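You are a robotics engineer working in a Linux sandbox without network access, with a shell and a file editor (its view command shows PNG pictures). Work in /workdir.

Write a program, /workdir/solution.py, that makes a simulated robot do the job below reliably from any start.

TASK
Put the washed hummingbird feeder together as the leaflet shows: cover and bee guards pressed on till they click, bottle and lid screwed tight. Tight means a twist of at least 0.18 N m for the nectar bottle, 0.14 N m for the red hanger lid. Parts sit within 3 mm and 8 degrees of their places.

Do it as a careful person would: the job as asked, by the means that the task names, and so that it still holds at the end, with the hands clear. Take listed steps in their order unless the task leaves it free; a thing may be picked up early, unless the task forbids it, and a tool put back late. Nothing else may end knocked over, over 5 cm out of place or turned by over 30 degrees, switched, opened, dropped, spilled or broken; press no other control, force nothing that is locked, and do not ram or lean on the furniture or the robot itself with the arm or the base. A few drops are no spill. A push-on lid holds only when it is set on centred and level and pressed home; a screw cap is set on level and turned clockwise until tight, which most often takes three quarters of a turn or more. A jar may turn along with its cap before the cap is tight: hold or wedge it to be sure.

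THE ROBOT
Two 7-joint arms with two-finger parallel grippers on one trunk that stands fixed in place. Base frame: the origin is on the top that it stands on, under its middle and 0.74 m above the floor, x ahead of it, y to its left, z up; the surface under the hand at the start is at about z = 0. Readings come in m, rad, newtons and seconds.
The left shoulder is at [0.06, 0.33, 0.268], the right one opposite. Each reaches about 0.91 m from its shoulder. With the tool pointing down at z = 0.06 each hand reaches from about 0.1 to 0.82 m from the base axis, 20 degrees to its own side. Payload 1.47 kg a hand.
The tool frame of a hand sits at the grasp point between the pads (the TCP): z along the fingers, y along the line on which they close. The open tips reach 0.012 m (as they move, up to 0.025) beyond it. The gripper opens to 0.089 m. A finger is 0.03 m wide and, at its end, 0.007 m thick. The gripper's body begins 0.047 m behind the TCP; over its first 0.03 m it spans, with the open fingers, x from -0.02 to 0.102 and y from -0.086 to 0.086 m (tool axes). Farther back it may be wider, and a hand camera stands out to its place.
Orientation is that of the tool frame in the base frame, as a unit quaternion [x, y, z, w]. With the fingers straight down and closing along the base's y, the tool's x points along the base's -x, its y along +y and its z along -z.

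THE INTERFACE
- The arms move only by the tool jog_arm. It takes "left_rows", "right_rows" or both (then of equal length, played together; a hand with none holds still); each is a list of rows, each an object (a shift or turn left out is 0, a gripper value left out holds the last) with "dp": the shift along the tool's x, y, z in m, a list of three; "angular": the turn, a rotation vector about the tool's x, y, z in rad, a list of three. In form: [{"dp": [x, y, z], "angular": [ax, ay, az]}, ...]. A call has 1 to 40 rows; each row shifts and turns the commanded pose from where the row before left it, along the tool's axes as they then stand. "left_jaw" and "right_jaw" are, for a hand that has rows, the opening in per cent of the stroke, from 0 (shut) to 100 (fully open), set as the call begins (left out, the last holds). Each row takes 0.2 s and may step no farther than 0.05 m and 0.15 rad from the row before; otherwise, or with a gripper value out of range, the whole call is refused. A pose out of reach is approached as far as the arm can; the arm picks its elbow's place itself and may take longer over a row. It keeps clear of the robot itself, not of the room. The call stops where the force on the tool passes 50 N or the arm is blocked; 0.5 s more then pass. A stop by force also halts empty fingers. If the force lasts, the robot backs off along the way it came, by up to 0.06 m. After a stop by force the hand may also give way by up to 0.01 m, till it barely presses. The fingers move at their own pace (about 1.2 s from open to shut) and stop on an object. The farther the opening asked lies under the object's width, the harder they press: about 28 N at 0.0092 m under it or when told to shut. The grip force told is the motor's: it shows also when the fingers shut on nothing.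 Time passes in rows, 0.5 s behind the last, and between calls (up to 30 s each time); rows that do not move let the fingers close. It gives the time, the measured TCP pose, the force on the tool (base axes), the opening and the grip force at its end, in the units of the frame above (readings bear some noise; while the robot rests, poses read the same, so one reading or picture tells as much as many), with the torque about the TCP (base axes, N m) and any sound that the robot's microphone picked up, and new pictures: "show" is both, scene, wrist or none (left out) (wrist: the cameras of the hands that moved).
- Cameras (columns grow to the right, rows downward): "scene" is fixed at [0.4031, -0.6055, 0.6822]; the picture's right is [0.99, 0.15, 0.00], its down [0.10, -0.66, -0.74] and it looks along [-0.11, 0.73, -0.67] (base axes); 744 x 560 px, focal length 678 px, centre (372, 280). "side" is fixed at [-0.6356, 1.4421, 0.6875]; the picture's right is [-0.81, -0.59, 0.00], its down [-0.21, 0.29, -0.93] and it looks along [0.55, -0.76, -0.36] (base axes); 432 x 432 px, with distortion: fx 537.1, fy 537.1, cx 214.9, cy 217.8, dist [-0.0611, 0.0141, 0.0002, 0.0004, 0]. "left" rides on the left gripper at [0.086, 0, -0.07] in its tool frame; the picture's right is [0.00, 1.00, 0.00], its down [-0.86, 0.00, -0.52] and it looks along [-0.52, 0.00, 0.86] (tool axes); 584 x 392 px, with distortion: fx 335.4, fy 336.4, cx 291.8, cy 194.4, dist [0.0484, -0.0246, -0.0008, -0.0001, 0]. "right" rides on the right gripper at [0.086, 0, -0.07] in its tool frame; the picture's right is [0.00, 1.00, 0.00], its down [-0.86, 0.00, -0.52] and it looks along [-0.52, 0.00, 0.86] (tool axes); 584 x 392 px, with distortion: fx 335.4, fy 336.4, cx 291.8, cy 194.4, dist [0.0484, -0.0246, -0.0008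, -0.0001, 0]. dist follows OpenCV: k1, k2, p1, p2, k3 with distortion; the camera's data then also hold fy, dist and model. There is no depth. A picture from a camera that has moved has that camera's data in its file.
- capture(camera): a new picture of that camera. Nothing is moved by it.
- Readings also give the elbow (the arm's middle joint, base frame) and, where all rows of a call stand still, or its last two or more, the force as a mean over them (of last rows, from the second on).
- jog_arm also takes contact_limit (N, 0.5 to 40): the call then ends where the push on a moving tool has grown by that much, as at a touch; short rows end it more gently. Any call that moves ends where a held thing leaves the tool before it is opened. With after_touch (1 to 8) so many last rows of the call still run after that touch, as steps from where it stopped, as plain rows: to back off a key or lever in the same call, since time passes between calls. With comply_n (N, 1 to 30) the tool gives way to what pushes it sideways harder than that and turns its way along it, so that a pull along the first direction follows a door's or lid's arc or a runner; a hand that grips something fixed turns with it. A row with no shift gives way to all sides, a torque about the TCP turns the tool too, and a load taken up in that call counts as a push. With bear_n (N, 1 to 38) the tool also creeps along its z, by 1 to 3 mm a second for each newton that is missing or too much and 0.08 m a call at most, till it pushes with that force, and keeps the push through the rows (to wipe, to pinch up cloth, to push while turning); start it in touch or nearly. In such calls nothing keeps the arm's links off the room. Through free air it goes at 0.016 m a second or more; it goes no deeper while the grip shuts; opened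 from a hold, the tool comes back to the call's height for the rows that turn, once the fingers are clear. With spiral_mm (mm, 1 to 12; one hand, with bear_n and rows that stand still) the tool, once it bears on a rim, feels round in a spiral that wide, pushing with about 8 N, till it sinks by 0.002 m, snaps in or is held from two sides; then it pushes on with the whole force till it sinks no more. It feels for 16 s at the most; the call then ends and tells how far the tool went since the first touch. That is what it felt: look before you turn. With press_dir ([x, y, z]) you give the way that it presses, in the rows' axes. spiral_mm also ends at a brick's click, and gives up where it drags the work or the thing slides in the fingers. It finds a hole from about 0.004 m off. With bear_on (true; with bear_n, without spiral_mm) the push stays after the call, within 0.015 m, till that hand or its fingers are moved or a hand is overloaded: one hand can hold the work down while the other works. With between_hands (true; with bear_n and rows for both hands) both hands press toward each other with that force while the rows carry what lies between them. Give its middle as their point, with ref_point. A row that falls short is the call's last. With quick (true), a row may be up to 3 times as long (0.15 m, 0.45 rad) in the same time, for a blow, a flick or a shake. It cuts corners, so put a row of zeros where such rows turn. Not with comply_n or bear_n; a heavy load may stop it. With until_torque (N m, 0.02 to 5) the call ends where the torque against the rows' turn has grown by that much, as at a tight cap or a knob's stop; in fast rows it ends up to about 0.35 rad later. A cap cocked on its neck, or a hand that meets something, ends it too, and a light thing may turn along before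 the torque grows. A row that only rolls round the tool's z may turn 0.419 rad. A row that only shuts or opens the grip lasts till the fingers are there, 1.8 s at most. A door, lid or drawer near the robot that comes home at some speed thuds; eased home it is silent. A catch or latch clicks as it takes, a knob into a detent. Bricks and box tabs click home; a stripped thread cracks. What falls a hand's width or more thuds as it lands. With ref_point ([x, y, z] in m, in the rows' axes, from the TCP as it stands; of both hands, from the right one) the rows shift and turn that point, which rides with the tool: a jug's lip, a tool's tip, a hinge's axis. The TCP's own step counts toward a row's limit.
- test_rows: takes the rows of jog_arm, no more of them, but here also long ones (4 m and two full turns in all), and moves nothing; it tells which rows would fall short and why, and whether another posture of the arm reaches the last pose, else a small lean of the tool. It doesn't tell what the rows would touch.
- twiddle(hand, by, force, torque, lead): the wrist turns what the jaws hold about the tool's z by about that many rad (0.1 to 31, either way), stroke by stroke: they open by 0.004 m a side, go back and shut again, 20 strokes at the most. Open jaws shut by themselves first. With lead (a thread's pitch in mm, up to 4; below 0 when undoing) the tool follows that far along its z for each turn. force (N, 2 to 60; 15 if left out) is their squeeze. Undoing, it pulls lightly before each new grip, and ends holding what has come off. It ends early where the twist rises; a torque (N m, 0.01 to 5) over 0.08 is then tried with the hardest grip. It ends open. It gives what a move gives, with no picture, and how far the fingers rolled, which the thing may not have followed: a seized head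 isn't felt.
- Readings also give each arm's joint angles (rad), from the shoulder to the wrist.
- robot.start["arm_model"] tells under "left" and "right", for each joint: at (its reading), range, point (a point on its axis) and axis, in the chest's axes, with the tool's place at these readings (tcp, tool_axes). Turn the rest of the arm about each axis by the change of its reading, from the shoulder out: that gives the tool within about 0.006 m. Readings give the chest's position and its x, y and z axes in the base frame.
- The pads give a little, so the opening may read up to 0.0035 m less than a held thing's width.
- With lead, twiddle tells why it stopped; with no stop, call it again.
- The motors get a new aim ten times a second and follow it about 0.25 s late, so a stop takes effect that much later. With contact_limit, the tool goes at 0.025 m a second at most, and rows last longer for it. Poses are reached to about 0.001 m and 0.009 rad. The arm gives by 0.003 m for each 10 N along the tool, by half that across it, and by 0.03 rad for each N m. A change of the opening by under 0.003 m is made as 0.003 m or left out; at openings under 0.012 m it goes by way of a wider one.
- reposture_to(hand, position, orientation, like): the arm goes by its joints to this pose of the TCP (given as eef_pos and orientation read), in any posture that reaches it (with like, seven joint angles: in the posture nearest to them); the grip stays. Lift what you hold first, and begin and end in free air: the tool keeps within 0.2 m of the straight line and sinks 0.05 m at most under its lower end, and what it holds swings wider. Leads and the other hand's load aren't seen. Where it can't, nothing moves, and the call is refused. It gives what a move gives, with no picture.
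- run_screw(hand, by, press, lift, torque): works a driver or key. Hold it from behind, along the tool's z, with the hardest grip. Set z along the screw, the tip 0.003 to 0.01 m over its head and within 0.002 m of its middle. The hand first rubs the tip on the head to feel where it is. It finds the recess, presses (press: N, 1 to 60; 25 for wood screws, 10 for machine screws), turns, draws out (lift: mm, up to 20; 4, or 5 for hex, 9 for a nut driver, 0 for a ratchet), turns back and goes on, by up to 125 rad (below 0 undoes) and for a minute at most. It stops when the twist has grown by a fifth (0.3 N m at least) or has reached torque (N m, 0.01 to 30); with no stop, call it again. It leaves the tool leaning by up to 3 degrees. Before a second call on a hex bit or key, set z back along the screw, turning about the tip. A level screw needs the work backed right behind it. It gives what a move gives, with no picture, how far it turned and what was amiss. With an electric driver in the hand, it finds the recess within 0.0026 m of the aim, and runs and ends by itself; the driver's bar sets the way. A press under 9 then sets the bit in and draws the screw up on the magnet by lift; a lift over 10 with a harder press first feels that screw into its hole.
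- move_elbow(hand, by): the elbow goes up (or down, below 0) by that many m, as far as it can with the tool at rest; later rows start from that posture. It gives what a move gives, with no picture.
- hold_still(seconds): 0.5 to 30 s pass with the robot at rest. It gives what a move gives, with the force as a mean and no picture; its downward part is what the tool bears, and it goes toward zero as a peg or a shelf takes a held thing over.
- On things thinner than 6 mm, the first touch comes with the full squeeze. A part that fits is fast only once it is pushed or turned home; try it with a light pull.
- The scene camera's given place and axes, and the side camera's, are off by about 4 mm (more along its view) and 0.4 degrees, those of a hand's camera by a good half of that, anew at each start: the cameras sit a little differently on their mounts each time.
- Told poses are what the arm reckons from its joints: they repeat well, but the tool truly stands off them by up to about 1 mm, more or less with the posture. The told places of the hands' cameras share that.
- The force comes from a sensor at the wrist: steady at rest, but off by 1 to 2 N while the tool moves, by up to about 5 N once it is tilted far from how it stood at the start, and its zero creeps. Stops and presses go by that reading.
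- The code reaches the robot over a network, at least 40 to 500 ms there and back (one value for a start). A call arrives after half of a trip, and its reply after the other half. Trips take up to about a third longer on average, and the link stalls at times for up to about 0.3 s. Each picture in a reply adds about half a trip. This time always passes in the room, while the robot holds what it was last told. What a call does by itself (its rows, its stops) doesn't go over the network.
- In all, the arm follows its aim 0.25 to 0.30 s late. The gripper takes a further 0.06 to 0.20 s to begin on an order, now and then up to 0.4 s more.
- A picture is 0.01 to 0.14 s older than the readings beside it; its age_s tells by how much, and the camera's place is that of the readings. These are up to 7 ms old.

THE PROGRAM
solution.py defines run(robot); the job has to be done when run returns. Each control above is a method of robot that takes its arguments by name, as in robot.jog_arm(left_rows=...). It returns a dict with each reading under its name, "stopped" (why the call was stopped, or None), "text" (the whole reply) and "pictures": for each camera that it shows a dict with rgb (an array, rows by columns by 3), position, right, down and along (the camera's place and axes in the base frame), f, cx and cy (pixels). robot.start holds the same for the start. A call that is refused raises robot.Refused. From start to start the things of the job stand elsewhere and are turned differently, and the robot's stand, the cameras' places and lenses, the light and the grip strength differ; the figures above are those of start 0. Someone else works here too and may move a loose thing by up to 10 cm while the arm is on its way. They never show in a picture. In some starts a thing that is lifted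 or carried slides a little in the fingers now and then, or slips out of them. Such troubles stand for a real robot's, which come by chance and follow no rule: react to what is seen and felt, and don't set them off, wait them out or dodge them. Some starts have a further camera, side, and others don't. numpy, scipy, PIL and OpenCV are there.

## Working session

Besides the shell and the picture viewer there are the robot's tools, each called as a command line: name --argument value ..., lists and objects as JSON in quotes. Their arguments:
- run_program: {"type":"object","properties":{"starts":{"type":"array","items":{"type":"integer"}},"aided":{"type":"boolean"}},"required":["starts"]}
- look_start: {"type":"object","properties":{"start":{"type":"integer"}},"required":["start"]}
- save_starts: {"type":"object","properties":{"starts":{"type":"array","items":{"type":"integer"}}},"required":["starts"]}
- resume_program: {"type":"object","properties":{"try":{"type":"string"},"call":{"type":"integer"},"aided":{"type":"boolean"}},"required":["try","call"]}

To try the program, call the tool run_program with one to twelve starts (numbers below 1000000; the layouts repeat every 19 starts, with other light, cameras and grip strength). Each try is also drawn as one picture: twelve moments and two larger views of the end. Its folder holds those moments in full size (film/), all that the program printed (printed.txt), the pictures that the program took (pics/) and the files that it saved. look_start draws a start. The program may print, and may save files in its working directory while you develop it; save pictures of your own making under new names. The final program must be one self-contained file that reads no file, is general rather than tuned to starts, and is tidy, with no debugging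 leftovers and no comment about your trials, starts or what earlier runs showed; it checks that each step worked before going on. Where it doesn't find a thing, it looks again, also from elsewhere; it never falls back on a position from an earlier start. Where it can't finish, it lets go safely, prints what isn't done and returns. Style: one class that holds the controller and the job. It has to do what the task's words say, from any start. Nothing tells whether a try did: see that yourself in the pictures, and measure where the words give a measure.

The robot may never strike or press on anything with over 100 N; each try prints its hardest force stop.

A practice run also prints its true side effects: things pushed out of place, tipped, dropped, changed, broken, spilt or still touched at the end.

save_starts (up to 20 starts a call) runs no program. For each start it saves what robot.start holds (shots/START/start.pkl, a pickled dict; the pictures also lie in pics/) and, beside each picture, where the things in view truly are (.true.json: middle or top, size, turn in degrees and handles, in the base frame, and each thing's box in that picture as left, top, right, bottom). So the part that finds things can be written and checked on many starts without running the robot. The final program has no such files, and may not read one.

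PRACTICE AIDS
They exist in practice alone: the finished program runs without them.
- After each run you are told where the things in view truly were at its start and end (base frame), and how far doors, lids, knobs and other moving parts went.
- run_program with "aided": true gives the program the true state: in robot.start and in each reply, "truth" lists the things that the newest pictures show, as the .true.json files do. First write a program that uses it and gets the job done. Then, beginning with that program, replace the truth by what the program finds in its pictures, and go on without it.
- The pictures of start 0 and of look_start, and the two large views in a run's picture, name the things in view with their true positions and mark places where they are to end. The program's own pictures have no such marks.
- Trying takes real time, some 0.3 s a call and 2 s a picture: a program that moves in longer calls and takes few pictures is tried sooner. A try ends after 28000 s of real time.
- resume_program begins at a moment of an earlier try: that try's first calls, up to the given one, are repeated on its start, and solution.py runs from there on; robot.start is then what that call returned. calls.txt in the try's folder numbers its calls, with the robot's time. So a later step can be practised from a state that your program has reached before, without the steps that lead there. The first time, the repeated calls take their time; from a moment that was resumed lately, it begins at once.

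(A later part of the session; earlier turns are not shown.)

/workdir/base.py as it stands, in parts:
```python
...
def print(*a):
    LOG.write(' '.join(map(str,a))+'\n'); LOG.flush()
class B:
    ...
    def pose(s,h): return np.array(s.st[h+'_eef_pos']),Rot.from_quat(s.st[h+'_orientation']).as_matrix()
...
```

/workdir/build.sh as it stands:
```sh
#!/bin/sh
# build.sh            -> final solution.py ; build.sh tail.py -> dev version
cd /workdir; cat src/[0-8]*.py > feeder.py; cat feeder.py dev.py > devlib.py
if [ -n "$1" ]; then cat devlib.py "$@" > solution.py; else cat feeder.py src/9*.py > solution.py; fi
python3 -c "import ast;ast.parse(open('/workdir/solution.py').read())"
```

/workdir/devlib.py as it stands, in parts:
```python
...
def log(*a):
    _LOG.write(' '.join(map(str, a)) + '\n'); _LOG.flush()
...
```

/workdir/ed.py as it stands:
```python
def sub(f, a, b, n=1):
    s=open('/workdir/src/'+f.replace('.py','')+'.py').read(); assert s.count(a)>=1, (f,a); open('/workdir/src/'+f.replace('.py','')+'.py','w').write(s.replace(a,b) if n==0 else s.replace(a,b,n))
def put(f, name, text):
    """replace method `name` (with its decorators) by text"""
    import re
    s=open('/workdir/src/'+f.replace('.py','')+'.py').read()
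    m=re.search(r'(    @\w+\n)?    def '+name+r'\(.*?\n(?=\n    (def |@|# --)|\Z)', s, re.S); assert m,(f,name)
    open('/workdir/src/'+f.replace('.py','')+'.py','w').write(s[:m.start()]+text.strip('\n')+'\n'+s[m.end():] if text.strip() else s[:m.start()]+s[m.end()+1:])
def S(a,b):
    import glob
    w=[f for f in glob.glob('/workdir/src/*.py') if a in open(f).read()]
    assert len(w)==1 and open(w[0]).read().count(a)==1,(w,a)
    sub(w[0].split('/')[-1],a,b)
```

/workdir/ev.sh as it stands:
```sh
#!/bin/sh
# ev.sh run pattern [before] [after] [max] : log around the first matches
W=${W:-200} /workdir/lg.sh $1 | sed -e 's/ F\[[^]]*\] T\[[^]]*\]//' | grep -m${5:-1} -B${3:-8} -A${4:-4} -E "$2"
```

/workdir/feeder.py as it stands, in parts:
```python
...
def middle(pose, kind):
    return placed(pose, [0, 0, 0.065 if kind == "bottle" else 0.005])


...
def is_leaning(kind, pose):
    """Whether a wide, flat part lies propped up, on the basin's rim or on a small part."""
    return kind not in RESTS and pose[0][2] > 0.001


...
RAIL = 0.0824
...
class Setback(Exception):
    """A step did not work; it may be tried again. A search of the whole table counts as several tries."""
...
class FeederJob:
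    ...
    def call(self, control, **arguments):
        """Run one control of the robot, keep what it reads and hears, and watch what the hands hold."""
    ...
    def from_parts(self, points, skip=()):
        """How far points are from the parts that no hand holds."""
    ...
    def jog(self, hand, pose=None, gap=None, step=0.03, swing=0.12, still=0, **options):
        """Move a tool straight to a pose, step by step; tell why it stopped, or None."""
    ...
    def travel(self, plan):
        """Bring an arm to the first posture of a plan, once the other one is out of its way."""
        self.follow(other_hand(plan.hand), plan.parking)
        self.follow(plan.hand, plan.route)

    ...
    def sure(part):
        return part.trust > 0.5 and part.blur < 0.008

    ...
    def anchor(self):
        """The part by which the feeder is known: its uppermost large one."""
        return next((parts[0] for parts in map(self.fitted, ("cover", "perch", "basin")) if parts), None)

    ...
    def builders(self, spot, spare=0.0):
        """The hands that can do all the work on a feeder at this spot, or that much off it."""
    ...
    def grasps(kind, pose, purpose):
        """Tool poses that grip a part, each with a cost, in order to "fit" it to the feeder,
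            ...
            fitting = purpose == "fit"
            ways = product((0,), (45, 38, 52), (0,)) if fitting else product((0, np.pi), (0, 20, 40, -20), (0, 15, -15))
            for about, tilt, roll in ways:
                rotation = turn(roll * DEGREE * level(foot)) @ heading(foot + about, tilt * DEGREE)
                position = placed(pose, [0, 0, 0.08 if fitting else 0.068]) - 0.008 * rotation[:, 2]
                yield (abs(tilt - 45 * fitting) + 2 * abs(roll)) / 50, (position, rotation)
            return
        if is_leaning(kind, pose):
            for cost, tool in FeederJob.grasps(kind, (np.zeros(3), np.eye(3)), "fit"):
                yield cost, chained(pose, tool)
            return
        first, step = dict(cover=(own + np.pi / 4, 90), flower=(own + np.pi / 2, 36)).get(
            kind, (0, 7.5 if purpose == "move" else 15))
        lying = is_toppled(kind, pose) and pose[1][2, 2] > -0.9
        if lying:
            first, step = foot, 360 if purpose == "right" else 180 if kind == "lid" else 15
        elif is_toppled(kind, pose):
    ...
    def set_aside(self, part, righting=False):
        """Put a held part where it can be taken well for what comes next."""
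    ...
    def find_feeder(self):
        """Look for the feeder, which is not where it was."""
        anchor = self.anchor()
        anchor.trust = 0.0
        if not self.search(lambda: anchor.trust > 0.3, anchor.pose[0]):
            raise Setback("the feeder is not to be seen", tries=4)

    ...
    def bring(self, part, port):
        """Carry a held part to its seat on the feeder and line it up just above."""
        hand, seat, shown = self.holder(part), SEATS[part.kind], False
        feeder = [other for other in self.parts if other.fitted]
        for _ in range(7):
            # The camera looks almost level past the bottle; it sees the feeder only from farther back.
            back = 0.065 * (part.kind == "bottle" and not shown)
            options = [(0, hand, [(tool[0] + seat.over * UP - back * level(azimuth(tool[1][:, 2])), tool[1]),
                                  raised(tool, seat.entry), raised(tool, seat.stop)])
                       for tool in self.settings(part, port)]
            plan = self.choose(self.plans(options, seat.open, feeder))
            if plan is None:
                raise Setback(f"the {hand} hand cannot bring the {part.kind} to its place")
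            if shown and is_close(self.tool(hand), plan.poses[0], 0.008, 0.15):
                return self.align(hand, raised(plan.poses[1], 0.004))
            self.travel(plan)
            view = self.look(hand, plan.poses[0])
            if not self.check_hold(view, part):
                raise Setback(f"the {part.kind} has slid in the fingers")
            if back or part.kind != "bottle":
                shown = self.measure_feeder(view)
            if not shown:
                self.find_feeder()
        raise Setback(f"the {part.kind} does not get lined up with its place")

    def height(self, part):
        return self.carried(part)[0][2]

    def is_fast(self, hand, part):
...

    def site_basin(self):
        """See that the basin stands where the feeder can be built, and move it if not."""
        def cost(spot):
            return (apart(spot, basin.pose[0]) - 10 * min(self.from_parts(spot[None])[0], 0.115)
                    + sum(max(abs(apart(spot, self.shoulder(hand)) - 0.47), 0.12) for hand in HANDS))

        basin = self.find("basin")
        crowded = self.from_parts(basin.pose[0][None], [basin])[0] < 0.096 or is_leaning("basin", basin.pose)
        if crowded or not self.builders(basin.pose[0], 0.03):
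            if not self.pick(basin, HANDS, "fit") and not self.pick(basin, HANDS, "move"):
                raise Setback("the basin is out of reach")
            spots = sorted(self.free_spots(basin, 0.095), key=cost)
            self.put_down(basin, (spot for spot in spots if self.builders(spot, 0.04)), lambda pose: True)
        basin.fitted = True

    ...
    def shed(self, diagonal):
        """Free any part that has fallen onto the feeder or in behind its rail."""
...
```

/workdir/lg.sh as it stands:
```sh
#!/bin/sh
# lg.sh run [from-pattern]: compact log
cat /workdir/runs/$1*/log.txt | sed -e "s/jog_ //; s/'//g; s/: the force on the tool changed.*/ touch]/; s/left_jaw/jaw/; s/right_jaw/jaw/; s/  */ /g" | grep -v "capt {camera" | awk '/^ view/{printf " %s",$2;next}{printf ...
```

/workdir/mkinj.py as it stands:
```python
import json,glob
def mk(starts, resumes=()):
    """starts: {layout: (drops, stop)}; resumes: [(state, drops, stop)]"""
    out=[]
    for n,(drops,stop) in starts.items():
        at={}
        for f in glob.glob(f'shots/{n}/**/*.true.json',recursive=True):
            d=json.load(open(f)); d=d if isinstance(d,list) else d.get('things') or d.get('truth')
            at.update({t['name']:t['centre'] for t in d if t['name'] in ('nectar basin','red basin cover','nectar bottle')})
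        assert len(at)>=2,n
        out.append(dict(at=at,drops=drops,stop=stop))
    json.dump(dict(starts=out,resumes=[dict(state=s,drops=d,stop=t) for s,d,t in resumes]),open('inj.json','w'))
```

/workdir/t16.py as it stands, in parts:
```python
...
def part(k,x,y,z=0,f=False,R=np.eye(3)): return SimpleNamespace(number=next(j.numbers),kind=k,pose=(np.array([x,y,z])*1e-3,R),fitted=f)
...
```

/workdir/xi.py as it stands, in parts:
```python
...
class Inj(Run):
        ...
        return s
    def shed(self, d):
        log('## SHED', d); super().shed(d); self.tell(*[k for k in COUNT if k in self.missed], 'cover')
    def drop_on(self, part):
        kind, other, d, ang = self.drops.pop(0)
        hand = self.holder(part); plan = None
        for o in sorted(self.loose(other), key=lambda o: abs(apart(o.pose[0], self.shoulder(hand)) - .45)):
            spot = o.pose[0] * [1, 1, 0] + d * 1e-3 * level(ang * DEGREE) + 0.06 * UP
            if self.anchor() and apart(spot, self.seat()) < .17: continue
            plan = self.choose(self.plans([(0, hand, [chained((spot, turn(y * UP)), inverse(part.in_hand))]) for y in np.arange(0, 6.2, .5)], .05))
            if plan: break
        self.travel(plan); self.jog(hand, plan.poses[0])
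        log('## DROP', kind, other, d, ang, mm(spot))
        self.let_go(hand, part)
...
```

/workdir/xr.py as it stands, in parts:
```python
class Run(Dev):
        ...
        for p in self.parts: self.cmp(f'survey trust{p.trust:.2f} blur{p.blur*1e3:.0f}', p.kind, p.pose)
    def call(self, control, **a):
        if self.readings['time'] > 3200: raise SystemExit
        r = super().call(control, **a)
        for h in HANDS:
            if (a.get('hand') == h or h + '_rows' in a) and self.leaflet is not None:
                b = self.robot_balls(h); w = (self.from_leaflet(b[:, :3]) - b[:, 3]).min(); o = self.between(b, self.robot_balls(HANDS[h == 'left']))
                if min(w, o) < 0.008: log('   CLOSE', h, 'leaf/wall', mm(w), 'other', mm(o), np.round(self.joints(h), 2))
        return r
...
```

run_program --starts '[2,15,18,16,1,6,10]' --aided true

```text
start 2: the program ran to its end; ended at 271 s after 143 calls; force stops 0; side effects: none; picture: runs/062_start2/film.png
truly, at the start (base frame, m): nectar basin middle [0.421, 0.306, 0.015], turned -14.0 degrees; green perch ring middle [0.195, 0.51, 0.006], turned 58.0 degrees; white feeder flower middle [0.371, 0.546, 0.006], turned 93.0 degrees; white feeder flower middle [0.426, 0.499, 0.006], turned 132.0 degrees; white feeder flower middle [0.449, 0.437, 0.006], turned -66.0 degrees; white feeder flower middle [0.209, 0.126, 0.006], turned -45.0 degrees; black seal ring middle [0.278, 0.026, 0.003], turned 8.0 degrees; red basin cover middle [0.394, 0.009, 0.016], turned 88.0 degrees; yellow bee guard middle [0.242, 0.204, 0.007], turned -93.0 degrees; yellow bee guard middle [0.422, 0.183, 0.007], turned -85.0 degrees; yellow bee guard middle [0.286, 0.151, 0.007], turned 90.0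 degrees; yellow bee guard middle [0.506, 0.158, 0.007], turned -10.0 degrees; nectar bottle middle [0.294, -0.184, 0.028], turned 101.0 degrees; red hanger lid middle [0.184, -0.131, 0.018], turned -136.0 degrees; leaflet middle [0.698, 0.3, 0.133], turned -90.0 degrees
truly, at the end (base frame, m): nectar basin middle [0.421, 0.306, 0.015], turned -13.0 degrees; green perch ring middle [0.421, 0.305, 0.01], turned 60.0 degrees; white feeder flower middle [0.363, 0.547, 0.005], turned 96.0 degrees; white feeder flower middle [0.426, 0.502, 0.006], turned 132.0 degrees; white feeder flower middle [0.512, 0.394, 0.006], turned -75.0 degrees; white feeder flower middle [0.209, 0.126, 0.006], turned -45.0 degrees; black seal ring middle [0.278, 0.026, 0.003], turned 8.0 degrees; red basin cover middle [0.421, 0.306, 0.038], turned 65.0 degrees; yellow bee guard middle [0.242, 0.204, 0.007], turned -93.0 degrees; yellow bee guard middle [0.422, 0.183, 0.007], turned -85.0 degrees; yellow bee guard middle [0.286, 0.151, 0.007], turned 90.0 degrees; yellow bee guard middle [0.506, 0.158, 0.007], turned -10.0 degrees; nectar bottle middle [0.294, -0.184, 0.028], turned 101.0 degrees; red hanger lid middle [0.184, -0.131, 0.018], turned -136.0 degrees
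Setback in placing perch 1 of 1: the perch does not sit in its place
Setback in placing cover 1 of 1: the cover slipped out of the left hand
The feeder is put together.

start 15: the program ran to its end; ended at 286 s after 152 calls; force stops 0; side effects: none; picture: runs/062_start15/film.png
truly, at the start (base frame, m): nectar basin middle [0.55, -0.01, 0.015], turned 180.0 degrees; green perch ring middle [0.82, 0.063, 0.006], turned 75.0 degrees; white feeder flower middle [0.667, -0.019, 0.006], turned 127.0 degrees; white feeder flower middle [0.665, 0.041, 0.006], turned 48.0 degrees; white feeder flower middle [0.82, -0.164, 0.006], turned -107.0 degrees; white feeder flower middle [0.438, 0.02, 0.006], turned 51.0 degrees; black seal ring middle [0.136, -0.071, 0.003], turned -11.0 degrees; red basin cover middle [0.355, 0.228, 0.016], turned -142.0 degrees; yellow bee guard middle [0.657, 0.105, 0.007], turned 35.0 degrees; yellow bee guard middle [0.454, 0.068, 0.007], turned 128.0 degrees; yellow bee guard middle [0.356, 0.035, 0.007], turned -127.0 degrees; yellow bee guard middle [0.446, -0.047, 0.007], turned -80.0 degrees; nectar bottle middle [0.473, -0.154, 0.028], turned 28.0 degrees; red hanger lid middle [0.279, 0.068, 0.018], turned -170.0 degrees; leaflet middle [0.654, -0.366, 0.133], turned 175.0 degrees
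truly, at the end (base frame, m): nectar basin middle [0.553, -0.011, 0.015], turned -180.0 degrees; green perch ring middle [0.552, -0.012, 0.01], turned 72.0 degrees; white feeder flower middle [0.667, -0.019, 0.006], turned 127.0 degrees; white feeder flower middle [0.665, 0.041, 0.006], turned 48.0 degrees; white feeder flower middle [0.82, -0.164, 0.006], turned -107.0 degrees; white feeder flower middle [0.438, 0.019, 0.005], turned 53.0 degrees; black seal ring middle [0.136, -0.071, 0.003], turned -11.0 degrees; red basin cover middle [0.553, -0.011, 0.038], turned -102.0 degrees; yellow bee guard middle [0.657, 0.105, 0.007], turned 35.0 degrees; yellow bee guard middle [0.454, 0.068, 0.007], turned 128.0 degrees; yellow bee guard middle [0.357, 0.035, 0.007], turned -127.0 degrees; yellow bee guard middle [0.446, -0.047, 0.007], turned -80.0 degrees; nectar bottle middle [0.473, -0.154, 0.028], turned 28.0 degrees; red hanger lid middle [0.279, 0.068, 0.018], turned -170.0 degrees; leaflet middle [0.654, -0.366, 0.133], turned 175.0 degrees
Setback in placing perch 1 of 1: the perch slipped out of the left hand
Setback in placing cover 1 of 1: the cover slipped out of the left hand
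The feeder is put together.

start 18: the program ran to its end; ended at 371 s after 201 calls; force stops 0; side effects: none; picture: runs/062_start18/film.png
truly, at the start (base frame, m): nectar basin middle [0.287, 0.285, 0.015], turned -115.0 degrees; green perch ring middle [0.509, 0.361, 0.006], turned -124.0 degrees; white feeder flower middle [0.337, -0.013, 0.006], turned 19.0 degrees; white feeder flower middle [0.252, 0.042, 0.006], turned 19.0 degrees; white feeder flower middle [0.541, 0.088, 0.006], turned 141.0 degrees; white feeder flower middle [0.512, -0.073, 0.006], turned -86.0 degrees; black seal ring middle [0.336, -0.137, 0.003], turned 178.0 degrees; red basin cover middle [0.235, -0.162, 0.016], turned -1.0 degrees; yellow bee guard middle [0.455, 0.206, 0.007], turned 49.0 degrees; yellow bee guard middle [0.367, -0.322, 0.007], turned -80.0 degrees; yellow bee guard middle [0.465, -0.082, 0.007], turned 9.0 degrees; yellow bee guard middle [0.084, -0.245, 0.007], turned -125.0 degrees; nectar bottle middle [0.45, -0.206, 0.028], turned 10.0 degrees; red hanger lid middle [0.468, -0.346, 0.018], turned -109.0 degrees; leaflet middle [0.719, 0.0, 0.133], turned -90.0 degrees
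truly, at the end (base frame, m): nectar basin middle [0.364, 0.123, 0.015], turned -122.0 degrees; green perch ring middle [0.363, 0.124, 0.01], turned -125.0 degrees; white feeder flower middle [0.329, -0.014, 0.006], turned 16.0 degrees; white feeder flower middle [0.252, 0.042, 0.006], turned 19.0 degrees; white feeder flower middle [0.538, 0.081, 0.005], turned 137.0 degrees; white feeder flower middle [0.512, -0.073, 0.006], turned -86.0 degrees; black seal ring middle [0.336, -0.138, 0.003], turned 178.0 degrees; red basin cover middle [0.364, 0.123, 0.038], turned -29.0 degrees; yellow bee guard middle [0.359, 0.329, 0.007], turned 72.0 degrees; yellow bee guard middle [0.367, -0.322, 0.007], turned -80.0 degrees; yellow bee guard middle [0.465, -0.082, 0.007], turned 9.0 degrees; yellow bee guard middle [0.084, -0.245, 0.007], turned -125.0 degrees; nectar bottle middle [0.45, -0.206, 0.028], turned 10.0 degrees; red hanger lid middle [0.468, -0.346, 0.018], turned -109.0 degrees
Setback in placing basin 1 of 1: the basin slipped out of the left hand
Setback in placing perch 1 of 1: the perch slipped out of the left hand
Setback in placing cover 1 of 1: the cover slipped out of the left hand
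The feeder is put together.

start 16: the program ran to its end; ended at 466 s after 261 calls; force stops 0; side effects: none; picture: runs/062_start16/film.png
truly, at the start (base frame, m): nectar basin middle [0.293, 0.364, 0.015], turned -86.0 degrees; green perch ring middle [0.264, 0.573, 0.006], turned 173.0 degrees; white feeder flower middle [0.397, 0.512, 0.006], turned 171.0 degrees; white feeder flower middle [0.43, 0.456, 0.006], turned -96.0 degrees; white feeder flower middle [0.402, 0.213, 0.006], turned -16.0 degrees; white feeder flower middle [0.516, 0.251, 0.006], turned 70.0 degrees; black seal ring middle [0.151, 0.025, 0.003], turned -13.0 degrees; red basin cover middle [0.195, 0.151, 0.016], turned 49.0 degrees; yellow bee guard middle [0.471, 0.273, 0.007], turned -175.0 degrees; yellow bee guard middle [0.439, -0.009, 0.007], turned -179.0 degrees; yellow bee guard middle [0.415, 0.141, 0.007], turned 65.0 degrees; yellow bee guard middle [0.33, 0.041, 0.007], turned 158.0 degrees; nectar bottle middle [0.413, -0.09, 0.028], turned 18.0 degrees; red hanger lid middle [0.479, 0.103, 0.018], turned -110.0 degrees; leaflet middle [0.683, 0.305, 0.133], turned -90.0 degrees
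truly, at the end (base frame, m): nectar basin middle [0.379, 0.344, 0.015], turned -69.0 degrees; green perch ring middle [0.38, 0.343, 0.01], turned 162.0 degrees; white feeder flower middle [0.397, 0.512, 0.006], turned 171.0 degrees; white feeder flower middle [0.43, 0.456, 0.006], turned -96.0 degrees; white feeder flower middle [0.402, 0.213, 0.006], turned -16.0 degrees; white feeder flower middle [0.521, 0.242, 0.006], turned 98.0 degrees; black seal ring middle [0.151, 0.025, 0.003], turned -13.0 degrees; red basin cover middle [0.379, 0.344, 0.038], turned 81.0 degrees; yellow bee guard middle [0.462, 0.264, 0.007], turned -169.0 degrees; yellow bee guard middle [0.439, -0.009, 0.007], turned -179.0 degrees; yellow bee guard middle [0.415, 0.141, 0.007], turned 65.0 degrees; yellow bee guard middle [0.33, 0.041, 0.007], turned 158.0 degrees; nectar bottle middle [0.413, -0.09, 0.028], turned 18.0 degrees; red hanger lid middle [0.479, 0.103, 0.018], turned -110.0 degrees; red cartridge middle [0.4, -0.875, 0.032], turned -90.0 degrees
Setback in placing basin 1 of 1: the basin slipped out of the left hand
Setback in placing basin 1 of 1: the basin has moved
Setback in placing perch 1 of 1: the perch slipped out of the left hand
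Setback in placing cover 1 of 1: the cover slipped out of the right hand
Setback in placing cover 1 of 1: the cover slipped out of the left hand
The feeder is put together.

start 1: the program ran to its end; ended at 586 s after 266 calls; force stops 0; side effects: none; picture: runs/062_start1/film.png
truly, at the start (base frame, m): nectar basin middle [0.381, 0.204, 0.015], turned 1.0 degrees; green perch ring middle [0.282, 0.503, 0.006], turned 170.0 degrees; white feeder flower middle [0.428, 0.444, 0.006], turned 82.0 degrees; white feeder flower middle [0.475, 0.329, 0.006], turned 101.0 degrees; white feeder flower middle [0.414, 0.046, 0.006], turned 71.0 degrees; white feeder flower middle [0.531, 0.203, 0.006], turned 155.0 degrees; black seal ring middle [0.231, -0.106, 0.003], turned -75.0 degrees; red basin cover middle [0.204, 0.094, 0.016], turned 56.0 degrees; yellow bee guard middle [0.538, 0.366, 0.007], turned 64.0 degrees; yellow bee guard middle [0.472, 0.283, 0.007], turned 166.0 degrees; yellow bee guard middle [0.528, 0.01, 0.007], turned 20.0 degrees; yellow bee guard middle [0.291, 0.245, 0.007], turned -169.0 degrees; nectar bottle middle [0.415, -0.181, 0.028], turned -68.0 degrees; red hanger lid middle [0.257, -0.219, 0.018], turned -115.0 degrees; leaflet middle [0.693, 0.252, 0.133], turned -95.0 degrees
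truly, at the end (base frame, m): nectar basin middle [0.294, -0.054, 0.015], turned 4.0 degrees; green perch ring middle [0.294, -0.055, 0.011], turned 166.0 degrees; white feeder flower middle [0.428, 0.444, 0.006], turned 82.0 degrees; white feeder flower middle [0.475, 0.329, 0.006], turned 101.0 degrees; white feeder flower middle [0.414, 0.046, 0.006], turned 71.0 degrees; white feeder flower middle [0.531, 0.203, 0.006], turned 155.0 degrees; black seal ring middle [0.229, -0.103, 0.003], turned -87.0 degrees; red basin cover middle [0.294, -0.054, 0.038], turned 85.0 degrees; yellow bee guard middle [0.538, 0.366, 0.007], turned 64.0 degrees; yellow bee guard middle [0.472, 0.283, 0.007], turned 166.0 degrees; yellow bee guard middle [0.528, 0.01, 0.007], turned 20.0 degrees; yellow bee guard middle [0.291, 0.245, 0.007], turned -169.0 degrees; nectar bottle middle [0.415, -0.181, 0.028], turned -68.0 degrees; red hanger lid middle [0.257, -0.219, 0.018], turned -115.0 degrees
Setback in placing basin 1 of 1: the basin slipped out of the left hand
Setback in placing perch 1 of 1: 'NoneType' object has no attribute 'hand'
BUG
Setback in placing perch 1 of 1: the perch does not sit in its place
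Setback in placing cover 1 of 1: 'NoneType' object has no attribute 'hand'
BUG
Setback in placing cover 1 of 1: the cover does not go into its place
Setback in placing cover 1 of 1: the cover does not go into its place
The feeder is put together.

start 6: the program ran to its end; ended at 2526 s after 982 calls; force stops 0; side effects: none; picture: runs/062_start6/film.png
truly, at the start (base frame, m): nectar basin middle [0.451, -0.034, 0.015], turned -156.0 degrees; green perch ring middle [0.187, -0.122, 0.006], turned -85.0 degrees; white feeder flower middle [0.207, 0.168, 0.006], turned 86.0 degrees; white feeder flower middle [0.321, 0.092, 0.006], turned 152.0 degrees; white feeder flower middle [0.231, 0.04, 0.006], turned -23.0 degrees; white feeder flower middle [0.434, 0.22, 0.006], turned -106.0 degrees; black seal ring middle [0.812, -0.108, 0.003], turned -50.0 degrees; red basin cover middle [0.705, 0.154, 0.016], turned 125.0 degrees; yellow bee guard middle [0.486, 0.161, 0.007], turned -124.0 degrees; yellow bee guard middle [0.436, 0.123, 0.007], turned 158.0 degrees; yellow bee guard middle [0.862, -0.001, 0.007], turned 171.0 degrees; yellow bee guard middle [0.732, 0.026, 0.007], turned 129.0 degrees; nectar bottle middle [0.621, -0.066, 0.028], turned -10.0 degrees; red hanger lid middle [0.611, -0.245, 0.018], turned 167.0 degrees; leaflet middle [0.505, 0.374, 0.133], turned 0.0 degrees
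truly, at the end (base frame, m): nectar basin middle [0.451, -0.034, 0.015], turned -156.0 degrees; green perch ring middle [0.725, -0.016, 0.028], turned -71.0 degrees; white feeder flower middle [0.207, 0.168, 0.006], turned 86.0 degrees; white feeder flower middle [0.321, 0.092, 0.006], turned 152.0 degrees; white feeder flower middle [0.231, 0.04, 0.006], turned -23.0 degrees; white feeder flower middle [0.434, 0.22, 0.006], turned -106.0 degrees; black seal ring middle [0.812, -0.108, 0.003], turned -50.0 degrees; red basin cover middle [0.705, 0.154, 0.016], turned 125.0 degrees; yellow bee guard middle [0.486, 0.161, 0.007], turned -124.0 degrees; yellow bee guard middle [0.436, 0.123, 0.007], turned 158.0 degrees; yellow bee guard middle [0.862, -0.001, 0.007], turned 171.0 degrees; yellow bee guard middle [0.716, 0.01, 0.007], turned 120.0 degrees; nectar bottle middle [0.622, -0.071, 0.027], turned -79.0 degrees; red hanger lid middle [0.611, -0.245, 0.018], turned 167.0 degrees; leaflet middle [0.505, 0.374, 0.133], turned 0.0 degrees
Setback in placing perch 1 of 1: the perch slipped out of the right hand
Setback in placing perch 1 of 1: the perch is out of reach
Setback in placing perch 1 of 1: the perch is out of reach
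Setback in placing perch 1 of 1: the perch is out of reach
Setback in placing perch 1 of 1: the perch is out of reach
Setback in placing perch 1 of 1: the perch is out of reach
Not done: placing perch 1 of 1, placing cover 1 of 1, placing flower 1 of 4, placing flower 2 of 4, placing flower 3 of 4, placing flower 4 of 4, placing guard 1 of 4, placing guard 2 of 4, placing guard 3 of 4, placing guard 4 of 4, placing seal 1 of 1, placing bottle 1 of 1, screwing the bottle tight, placing lid 1 of 1, screwing the lid tight

start 10: the program ran to its end; ended at 232 s after 143 calls; force stops 0; side effects: none; picture: runs/062_start10/film.png
truly, at the start (base frame, m): nectar basin middle [0.351, 0.26, 0.015], turned -92.0 degrees; green perch ring middle [0.272, 0.451, 0.006], turned -166.0 degrees; white feeder flower middle [0.427, 0.614, 0.006], turned -41.0 degrees; white feeder flower middle [0.552, 0.498, 0.006], turned 70.0 degrees; white feeder flower middle [0.514, 0.048, 0.006], turned 27.0 degrees; white feeder flower middle [0.491, 0.606, 0.006], turned 170.0 degrees; black seal ring middle [0.453, 0.225, 0.003], turned 8.0 degrees; red basin cover middle [0.195, 0.116, 0.016], turned 81.0 degrees; yellow bee guard middle [0.477, 0.323, 0.007], turned 104.0 degrees; yellow bee guard middle [0.556, 0.205, 0.007], turned -136.0 degrees; yellow bee guard middle [0.346, 0.078, 0.007], turned -76.0 degrees; yellow bee guard middle [0.299, -0.122, 0.007], turned 71.0 degrees; nectar bottle middle [0.494, -0.066, 0.028], turned 122.0 degrees; red hanger lid middle [0.382, 0.141, 0.018], turned 110.0 degrees; leaflet middle [0.718, 0.233, 0.133], turned -86.0 degrees
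truly, at the end (base frame, m): nectar basin middle [0.281, -0.019, 0.015], turned -92.0 degrees; green perch ring middle [0.282, -0.018, 0.01], turned -164.0 degrees; white feeder flower middle [0.427, 0.614, 0.006], turned -41.0 degrees; white feeder flower middle [0.552, 0.498, 0.006], turned 70.0 degrees; white feeder flower middle [0.514, 0.048, 0.006], turned 27.0 degrees; white feeder flower middle [0.491, 0.606, 0.006], turned 170.0 degrees; black seal ring middle [0.453, 0.225, 0.003], turned 8.0 degrees; red basin cover middle [0.281, -0.019, 0.038], turned 111.0 degrees; yellow bee guard middle [0.477, 0.323, 0.007], turned 104.0 degrees; yellow bee guard middle [0.556, 0.205, 0.007], turned -136.0 degrees; yellow bee guard middle [0.346, 0.078, 0.007], turned -76.0 degrees; yellow bee guard middle [0.299, -0.122, 0.007], turned 71.0 degrees; nectar bottle middle [0.494, -0.066, 0.028], turned 122.0 degrees; red hanger lid middle [0.382, 0.141, 0.018], turned 110.0 degrees
Setback in placing perch 1 of 1: the perch slipped out of the left hand
Setback in placing cover 1 of 1: 'NoneType' object has no attribute 'hand'
BUG
The feeder is put together.
```

```bash
cd /workdir; grep -A8 Traceback runs/062_start1/log.txt | head -24 | cut -c1-160; grep -A8 Traceback runs/062_start10/log.txt | head -10 | cut -c1-160
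```

```text
Traceback (most recent call last):
  File "solution.py", line 2005, in run
    action()
    ~~~~~~^^
  File "solution.py", line 1842, in fit_perch
    return self.fit_part("perch")
           ~~~~~~~~~~~~~^^^^^^^^^
  File "solution.py", line 1855, in fit_part
    self.bring(part, port)
--
Traceback (most recent call last):
  File "solution.py", line 2005, in run
    action()
    ~~~~~~^^
  File "solution.py", line 1855, in fit_part
    self.bring(part, port)
    ~~~~~~~~~~^^^^^^^^^^^^
  File "solution.py", line 2169, in bring
    if self.drops and self.drops[0][0] == part.kind and isinstance(self.drops[0][1], str): self.drop_on(part)
Traceback (most recent call last):
  File "solution.py", line 2005, in run
    action()
    ~~~~~~^^
  File "solution.py", line 1855, in fit_part
    self.bring(part, port)
    ~~~~~~~~~~^^^^^^^^^^^^
  File "solution.py", line 2169, in bring
    if self.drops and self.drops[0][0] == part.kind and isinstance(self.drops[0][1], str): self.drop_on(part)
```

```bash
cd /workdir && W=170 ./ev.sh 062_start1 "## DROP" 0 48 | grep -v " repo " | cut -c1-150; echo ======; W=170 ./ev.sh 062_start6 "## DROP" 0 30 | grep -v " repo " | cut -c1-150
```

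```text
## DROP basin seal 20 250 [ 225.1 -125.3 60. ]
 TRUE basin [ 249. -109. 21.] yaw 9.0 tilt 5 [-1. 43.] 
 FORGET basin [381.2 203.6 0. ] r[0. 0. 0.]
## Setback in placing basin 1 of 1: the basin slipped out of the left hand
39 t85 {jaw: 13.5} l [270.7 -98.1 99.7] yaw-60 z[ 0.1 -0.1] gap12.0/0.1  v015
 NEW FALSE bottle v015 None [443.6 398.9 28. ] q0.67 s0.54 c12 blur22
45 t98 r [ 211.5 -170.4 355.7] yaw-268 z[-1. 28.7] gap88.8/0.1  v016
 NEW true basin v016 right [ 250.3 -107.6 5. ] q0.68 s1.00 c16 blur6
 FORGET seal [ 232. -106.5 0. ] r[0. 0. 0.]
47 t103 r [303.1 -93.7 129.6] yaw-255 z[-0.1 -0.1] gap88.8/0.0  v017
 measure basin [ 247.6 -109.1 5.3] r[-0.2 5.4 0. ] true-own [ 1.4 0.1 -6.3] yaw 9.0 tilt 5
48 t107 {jaw: 24.75} r [306.4 -94.3 130.4] yaw-255 z[-5.4 -0.2] gap22.4/0.1 
49 t109 r [307.4 -95. 81.6] yaw-255 z[-5.4 -0.3] gap22.4/0.1  v018
50 t111 r [306.4 -94.8 77.8] yaw-255 z[-5.4 -0.3] gap22.4/0.1 
51 t114 {contact_limit: 6} r [303.2 -94.3 40.1] yaw-255 z[-5.4 -0.3] gap22.4/0.1 
52 t116 {jaw: 0.0} r [303.2 -94.3 40.1] yaw-255 z[-5.4 -0.3] gap5.3/26.6 
53 t117 r [303.3 -94.2 40.1] yaw-255 z[-5.4 -0.3] gap5.3/26.9  v019
54 t119 r [305.1 -95.2 59.7] yaw-255 z[-5.2 -0.2] gap5.3/26.9 
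55 t122 r [305.7 -95. 129.9] yaw-255 z[-5.4 -0.2] gap5.3/26.8  v020
 inhand basin d [-0. 0. 0.] [-0. -0. -0.] q0.77 seen0.46
 hold basin [ 250.8 -108.8 95. ] r[-0.1 5.4 -0. ] true-own [ 2.2 -0.2 -6. ] yaw 9.0 tilt 5
56 t124 r [331.4 -46.2 130.3] yaw-255 z[-0. -0.3] gap5.3/27.1  v021
 inhand basin d [-0. 0. 0.] [ 0. -0. -0.] q0.77 seen0.47
 hold basin [280. -60.1 90.5] r[-0.1 0.1 0. ] true-own [0. 0.1 0.5] yaw 9.0 tilt 0
57 t126 r [331. -46.4 59.8] yaw-255 z[-0. -0.3] gap5.3/27.3 
58 t130 {contact_limit: 3} r [331.6 -46.2 43.6] yaw-255 z[-0.2 -0.3] gap5.3/26.9 ["stopped in row 12 (right hand) touch]
59 t131 {jaw: 24.75} r [331.4 -46.4 43.4] yaw-255 z[0. 0.] gap22.1/0.1 
60 t133 r [331.4 -46.7 133.4] yaw-255 z[0. 0.] gap22.1/0.0 
62 t138 {jaw: 100.0} l [232.3 531.4 132.1] yaw60 z[ 0.2 -0. ] gap88.8/0.0 
63 t139 l [232.3 531.4 132.1] yaw60 z[ 0.2 -0. ] gap88.8/0.2  v022
 measure perch [282.2 503.1 0. ] r[0. 0. 0.] true-own [-0.2 -0.1 -1. ] yaw 170.0 tilt 0
64 t143 {jaw: 22.5} l [232.3 531.4 132. ] yaw60 z[ 0.2 -0. ] gap20.4/0.0 
65 t145 l [232.5 531.6 58.1] yaw60 z[ 0.2 -0. ] gap20.4/0.1  v023
66 t147 l [232.8 531.8 53.7] yaw60 z[ 0.1 -0.1] gap20.4/0.1 
67 t150 {contact_limit: 6} l [232.6 531.7 32.2] yaw60 z[ 0.1 -0.1] gap20.4/0.1 
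68 t151 {jaw: 0.0} l [232.6 531.7 32.1] yaw60 z[ 0.1 -0.1] gap5.3/26.6 
69 t153 l [232.6 531.8 32.1] yaw60 z[ 0.1 -0.1] gap5.3/27.0  v024
70 t155 l [232.6 531.8 51.7] yaw60 z[ 0.2 -0. ] gap5.3/26.6 
71 t157 l [232.8 531.7 131.7] yaw60 z[ 0.2 -0. ] gap5.3/26.7  v025
 inhand perch d [-0.4 0.3 0.7] [-0.7 -0.6 2.7] q0.79 seen0.44
 hold perch [283.1 501.7 99. ] r[-0.7 -0.5 -2.7] true-own [-1.1 0.3 -1. ] yaw 169.0 tilt 0
## Setback in placing perch 1 of 1: NoneType object has no attribute hand
Traceback (most recent call last):
======
## DROP perch bottle 50 30 [719.4 -30.4 60. ]
 TRUE perch [725. -16. 28.] yaw -71.0 tilt 15 [-9. 65.] 
 FORGET perch [ 186.8 -122.8 0. ] r[0. 0. 0.]
## Setback in placing perch 1 of 1: the perch slipped out of the right hand
48 t74 {jaw: 13.5} r [676.6 8.8 92.9] yaw47 z[0.1 0.8] gap11.9/0.1  v015
 NEW true perch v015 None [716.9 -6.1 21.1] q0.97 s0.87 c19 blur18
51 t81 {jaw: 100.0} r [688.7 -20.4 362.9] yaw26 z[25.9 12.8] gap88.7/0.0 
52 t82 r [688.7 -20.4 362.5] yaw26 z[25.8 12.8] gap88.7/0.1  v016
 FORGET guard [731.8 28.5 0. ] r[0. 0. 0.]
53 t85 r [688.7 -20.4 362.5] yaw26 z[25.8 12.8] gap88.7/0.1  v017
## Setback in placing perch 1 of 1: the perch is out of reach
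54 t88 r [688.7 -20.4 362.5] yaw26 z[25.8 12.8] gap88.7/0.0  v018
## Setback in placing perch 1 of 1: the perch is out of reach v019
56 t94 r [688.7 -20.4 362.5] yaw26 z[25.8 12.8] gap88.7/0.1  v020 v021
59 t102 r [ 655.8 -283.1 356. ] yaw5 z[28.7 2.3] gap88.7/0.0  v022 v023
63 t110 l [442.2 152.9 355.9] yaw-25 z[ 26. -11.8] gap88.7/0.1  v024 v025
67 t120 l [860.4 231.3 236.2] yaw-7 z[28.4 -3.5] gap88.7/0.1  v026 v027
71 t130 l [240.1 37.3 355.8] yaw-58 z[ 15.1 -24.5] gap88.7/0.1  v028 v029
75 t140 l [733.1 312.5 336.8] yaw45 z[28.6 28.5] gap88.7/0.0  v030 v031
78 t147 r [ 791.1 -347.4 335.9] yaw-1 z[40.5 -0.8] gap88.7/0.1  v032 v033
```

```bash
cd /workdir && cat > p.py <<'E'
from ed import *
S('''FeederJob.grasps(kind, (np.zeros(3), np.eye(3)), "fit")''','''FeederJob.grasps(kind, (np.zeros(3), np.eye(3)), purpose)''')
S('''            if not shown:
                self.find_feeder()
        raise Setback(f"the {part.kind} does not get lined up''','''            if not shown:
                self.find_feeder()
            if part.kind == "perch" and self.elbow_room(self.anchor()) < RAIL + 0.002:
                self.set_aside(part)
                self.anchor().fitted = False
                raise Setback("a part lies too near the basin for the perch to go on")
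        raise Setback(f"the {part.kind} does not get lined up''')
S('''    def site_basin(self):
''','''    def elbow_room(self, basin):
        """How far the nearest other part is from the basin's middle."""
        return self.from_parts(basin.pose[0][None], [basin, *(part for part in self.parts if not self.sure(part))])[0]

    def site_basin(self):
''')
S('''        crowded = self.from_parts(basin.pose[0][None], [basin])[0] < 0.096 or is_leaning("basin", basin.pose)
        if crowded or not self.builders(basin.pose[0], 0.03):
''','''        if self.elbow_room(basin) < 0.096 or is_leaning("basin", basin.pose) or not self.builders(basin.pose[0], 0.03):
''')
s=open('xi.py').read()
s=s.replace("        self.travel(plan); self.jog(hand, plan.poses[0])\n        log('## DROP', kind, other","        if plan is None: raise Setback('DEV: staged drop not possible')\n        self.travel(plan); self.jog(hand, plan.poses[0])\n        log('## DROP', kind, other")
s=s.replace("    def shed(self, d):","    def call(self, control, **a):\n        if self.readings['time'] > 900: raise SystemExit\n        return super().call(control, **a)\n    def shed(self, d):",1)
open('xi.py','w').write(s)
from mkinj import mk
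mk({1:([['basin','seal',20,250]],'cover'),
    6:([['perch','bottle',50,30],['cover','flower',55,0]],'cover'),
    3:([['perch','cover',95,200],['cover','bottle',60,90]],'cover'),
    8:([['perch','lid',70,0],['cover','guard',8,0]],'cover')})
E
python3 p.py && sed -i 's/elbow_room/clearing/g' src/60_steps.py && ./build.sh xr.py xi.py; awk 'length>120' feeder.py
```

```text
(no output)
```

run_program --starts '[1,6,3,8]' --aided true

```text
start 1: the program ran to its end; ended at 292 s after 143 calls; force stops 0; side effects: none; picture: runs/063_start1/film.png
truly, at the start (base frame, m): nectar basin middle [0.381, 0.204, 0.015], turned 1.0 degrees; green perch ring middle [0.282, 0.503, 0.006], turned 170.0 degrees; white feeder flower middle [0.428, 0.444, 0.006], turned 82.0 degrees; white feeder flower middle [0.475, 0.329, 0.006], turned 101.0 degrees; white feeder flower middle [0.414, 0.046, 0.006], turned 71.0 degrees; white feeder flower middle [0.531, 0.203, 0.006], turned 155.0 degrees; black seal ring middle [0.231, -0.106, 0.003], turned -75.0 degrees; red basin cover middle [0.204, 0.094, 0.016], turned 56.0 degrees; yellow bee guard middle [0.538, 0.366, 0.007], turned 64.0 degrees; yellow bee guard middle [0.472, 0.283, 0.007], turned 166.0 degrees; yellow bee guard middle [0.528, 0.01, 0.007], turned 20.0 degrees; yellow bee guard middle [0.291, 0.245, 0.007], turned -169.0 degrees; nectar bottle middle [0.415, -0.181, 0.028], turned -68.0 degrees; red hanger lid middle [0.257, -0.219, 0.018], turned -115.0 degrees; leaflet middle [0.693, 0.252, 0.133], turned -95.0 degrees
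truly, at the end (base frame, m): nectar basin middle [0.343, -0.044, 0.015], turned 1.0 degrees; green perch ring middle [0.343, -0.044, 0.01], turned 173.0 degrees; white feeder flower middle [0.428, 0.444, 0.006], turned 82.0 degrees; white feeder flower middle [0.475, 0.329, 0.006], turned 101.0 degrees; white feeder flower middle [0.414, 0.046, 0.006], turned 71.0 degrees; white feeder flower middle [0.531, 0.203, 0.006], turned 155.0 degrees; black seal ring middle [0.234, -0.101, 0.003], turned -79.0 degrees; red basin cover middle [0.343, -0.044, 0.038], turned 88.0 degrees; yellow bee guard middle [0.538, 0.366, 0.007], turned 64.0 degrees; yellow bee guard middle [0.472, 0.283, 0.007], turned 166.0 degrees; yellow bee guard middle [0.528, 0.01, 0.007], turned 20.0 degrees; yellow bee guard middle [0.291, 0.245, 0.007], turned -169.0 degrees; nectar bottle middle [0.415, -0.181, 0.028], turned -68.0 degrees; red hanger lid middle [0.257, -0.219, 0.018], turned -115.0 degrees
Setback in placing basin 1 of 1: the basin slipped out of the left hand
Setback in placing basin 1 of 1: the basin has moved
Setback in placing basin 1 of 1: the basin is no longer where it was
The feeder is put together.

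start 6: the program ran to its end; ended at 304 s after 184 calls; force stops 0; side effects: none; picture: runs/063_start6/film.png
truly, at the start (base frame, m): nectar basin middle [0.451, -0.034, 0.015], turned -156.0 degrees; green perch ring middle [0.187, -0.122, 0.006], turned -85.0 degrees; white feeder flower middle [0.207, 0.168, 0.006], turned 86.0 degrees; white feeder flower middle [0.321, 0.092, 0.006], turned 152.0 degrees; white feeder flower middle [0.231, 0.04, 0.006], turned -23.0 degrees; white feeder flower middle [0.434, 0.22, 0.006], turned -106.0 degrees; black seal ring middle [0.812, -0.108, 0.003], turned -50.0 degrees; red basin cover middle [0.705, 0.154, 0.016], turned 125.0 degrees; yellow bee guard middle [0.486, 0.161, 0.007], turned -124.0 degrees; yellow bee guard middle [0.436, 0.123, 0.007], turned 158.0 degrees; yellow bee guard middle [0.862, -0.001, 0.007], turned 171.0 degrees; yellow bee guard middle [0.732, 0.026, 0.007], turned 129.0 degrees; nectar bottle middle [0.621, -0.066, 0.028], turned -10.0 degrees; red hanger lid middle [0.611, -0.245, 0.018], turned 167.0 degrees; leaflet middle [0.505, 0.374, 0.133], turned 0.0 degrees
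truly, at the end (base frame, m): nectar basin middle [0.452, -0.035, 0.015], turned -156.0 degrees; green perch ring middle [0.453, -0.035, 0.01], turned -140.0 degrees; white feeder flower middle [0.207, 0.168, 0.006], turned 86.0 degrees; white feeder flower middle [0.321, 0.092, 0.006], turned 152.0 degrees; white feeder flower middle [0.231, 0.04, 0.006], turned -23.0 degrees; white feeder flower middle [0.429, 0.201, 0.005], turned -102.0 degrees; black seal ring middle [0.812, -0.108, 0.003], turned -50.0 degrees; red basin cover middle [0.452, -0.035, 0.038], turned 131.0 degrees; yellow bee guard middle [0.481, 0.143, 0.007], turned -123.0 degrees; yellow bee guard middle [0.436, 0.123, 0.007], turned 158.0 degrees; yellow bee guard middle [0.862, -0.001, 0.007], turned 171.0 degrees; yellow bee guard middle [0.728, 0.016, 0.007], turned 125.0 degrees; nectar bottle middle [0.622, -0.071, 0.027], turned -80.0 degrees; red hanger lid middle [0.611, -0.245, 0.018], turned 167.0 degrees; leaflet middle [0.505, 0.374, 0.133], turned 0.0 degrees
Setback in placing perch 1 of 1: the perch slipped out of the right hand
Setback in placing perch 1 of 1: the perch slipped out of the right hand
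Setback in placing cover 1 of 1: the cover slipped out of the left hand
The feeder is put together.

start 3: the program ran to its end; ended at 219 s after 142 calls; force stops 0; side effects: none; picture: runs/063_start3/film.png
truly, at the start (base frame, m): nectar basin middle [0.431, 0.287, 0.015], turned 86.0 degrees; green perch ring middle [0.27, 0.513, 0.006], turned 36.0 degrees; white feeder flower middle [0.519, 0.517, 0.006], turned 127.0 degrees; white feeder flower middle [0.48, 0.172, 0.006], turned -147.0 degrees; white feeder flower middle [0.451, 0.582, 0.006], turned -87.0 degrees; white feeder flower middle [0.319, 0.258, 0.006], turned 36.0 degrees; black seal ring middle [0.181, -0.021, 0.003], turned 117.0 degrees; red basin cover middle [0.34, 0.058, 0.016], turned -169.0 degrees; yellow bee guard middle [0.573, 0.359, 0.007], turned -121.0 degrees; yellow bee guard middle [0.418, 0.428, 0.007], turned 22.0 degrees; yellow bee guard middle [0.229, 0.174, 0.007], turned 148.0 degrees; yellow bee guard middle [0.187, -0.165, 0.007], turned -117.0 degrees; nectar bottle middle [0.522, 0.018, 0.028], turned -108.0 degrees; red hanger lid middle [0.358, -0.137, 0.018], turned -118.0 degrees; leaflet middle [0.723, 0.318, 0.133], turned -88.0 degrees
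truly, at the end (base frame, m): nectar basin middle [0.434, 0.288, 0.015], turned 86.0 degrees; green perch ring middle [0.435, 0.287, 0.01], turned 33.0 degrees; white feeder flower middle [0.519, 0.517, 0.006], turned 127.0 degrees; white feeder flower middle [0.48, 0.172, 0.006], turned -147.0 degrees; white feeder flower middle [0.451, 0.582, 0.006], turned -87.0 degrees; white feeder flower middle [0.319, 0.258, 0.006], turned 36.0 degrees; black seal ring middle [0.181, -0.021, 0.003], turned 117.0 degrees; red basin cover middle [0.434, 0.288, 0.038], turned -142.0 degrees; yellow bee guard middle [0.573, 0.359, 0.007], turned -121.0 degrees; yellow bee guard middle [0.418, 0.428, 0.007], turned 22.0 degrees; yellow bee guard middle [0.229, 0.174, 0.007], turned 148.0 degrees; yellow bee guard middle [0.187, -0.165, 0.007], turned -117.0 degrees; nectar bottle middle [0.527, 0.016, 0.027], turned -23.0 degrees; red hanger lid middle [0.358, -0.137, 0.018], turned -118.0 degrees
Setback in placing perch 1 of 1: the perch slipped out of the left hand
Setback in placing cover 1 of 1: the cover slipped out of the left hand
The feeder is put together.

start 8: the program ran to its end; ended at 243 s after 143 calls; force stops 0; side effects: none; picture: runs/063_start8/film.png
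truly, at the start (base frame, m): nectar basin middle [0.36, 0.25, 0.015], turned -90.0 degrees; green perch ring middle [0.199, 0.485, 0.006], turned -100.0 degrees; white feeder flower middle [0.416, 0.361, 0.006], turned 168.0 degrees; white feeder flower middle [0.449, 0.552, 0.006], turned 27.0 degrees; white feeder flower middle [0.252, 0.289, 0.006], turned -174.0 degrees; white feeder flower middle [0.402, 0.473, 0.006], turned -70.0 degrees; black seal ring middle [0.297, -0.094, 0.003], turned 36.0 degrees; red basin cover middle [0.316, 0.09, 0.016], turned -119.0 degrees; yellow bee guard middle [0.473, 0.303, 0.007], turned -84.0 degrees; yellow bee guard middle [0.522, 0.034, 0.007], turned 37.0 degrees; yellow bee guard middle [0.131, 0.091, 0.007], turned 93.0 degrees; yellow bee guard middle [0.496, 0.249, 0.007], turned 145.0 degrees; nectar bottle middle [0.404, -0.112, 0.028], turned 168.0 degrees; red hanger lid middle [0.144, -0.022, 0.018], turned -30.0 degrees; leaflet middle [0.692, 0.203, 0.133], turned -92.0 degrees
truly, at the end (base frame, m): nectar basin middle [0.363, 0.249, 0.015], turned -90.0 degrees; green perch ring middle [0.364, 0.248, 0.01], turned -90.0 degrees; white feeder flower middle [0.416, 0.361, 0.006], turned 168.0 degrees; white feeder flower middle [0.449, 0.552, 0.006], turned 27.0 degrees; white feeder flower middle [0.252, 0.289, 0.006], turned -174.0 degrees; white feeder flower middle [0.402, 0.473, 0.006], turned -70.0 degrees; black seal ring middle [0.297, -0.094, 0.003], turned 36.0 degrees; red basin cover middle [0.363, 0.249, 0.038], turned -84.0 degrees; yellow bee guard middle [0.473, 0.303, 0.007], turned -84.0 degrees; yellow bee guard middle [0.521, 0.035, 0.007], turned 37.0 degrees; yellow bee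 guard middle [0.131, 0.091, 0.007], turned 93.0 degrees; yellow bee guard middle [0.496, 0.249, 0.007], turned 145.0 degrees; nectar bottle middle [0.404, -0.112, 0.028], turned 168.0 degrees; red hanger lid middle [0.143, -0.022, 0.018], turned -33.0 degrees
Setback in placing perch 1 of 1: the perch slipped out of the left hand
Setback in placing cover 1 of 1: the cover slipped out of the left hand
The feeder is put together.
```

```bash
cd /workdir && ./build.sh && awk 'length>120' solution.py; python3 -m pyflakes solution.py 2>&1 | head; python3 - <<'E'
import ast,re
s=open('solution.py').read(); t=ast.parse(s)
names=[n.name for n in ast.walk(t) if isinstance(n,ast.FunctionDef)]+[x.id for n in t.body if isinstance(n,ast.Assign) for tg in n.targets for x in ast.walk(tg) if isinstance(x,ast.Name)]+[a.asname or a.name for n in t.body if isinstance(n,(ast.Import,ast.ImportFrom)) for a in n.names]
print('unused:',[n for n in set(names) if len(re.findall(r'\b'+n+r'\b',s))<2])
print(re.findall(r'open\(|truth|pickle|log\(\'',s))
E
cp solution.py final_064.py; cp -r src src_064; wc -l solution.py
```

```text
python3.13: No module named pyflakes
unused: []
[]
2031 solution.py
```

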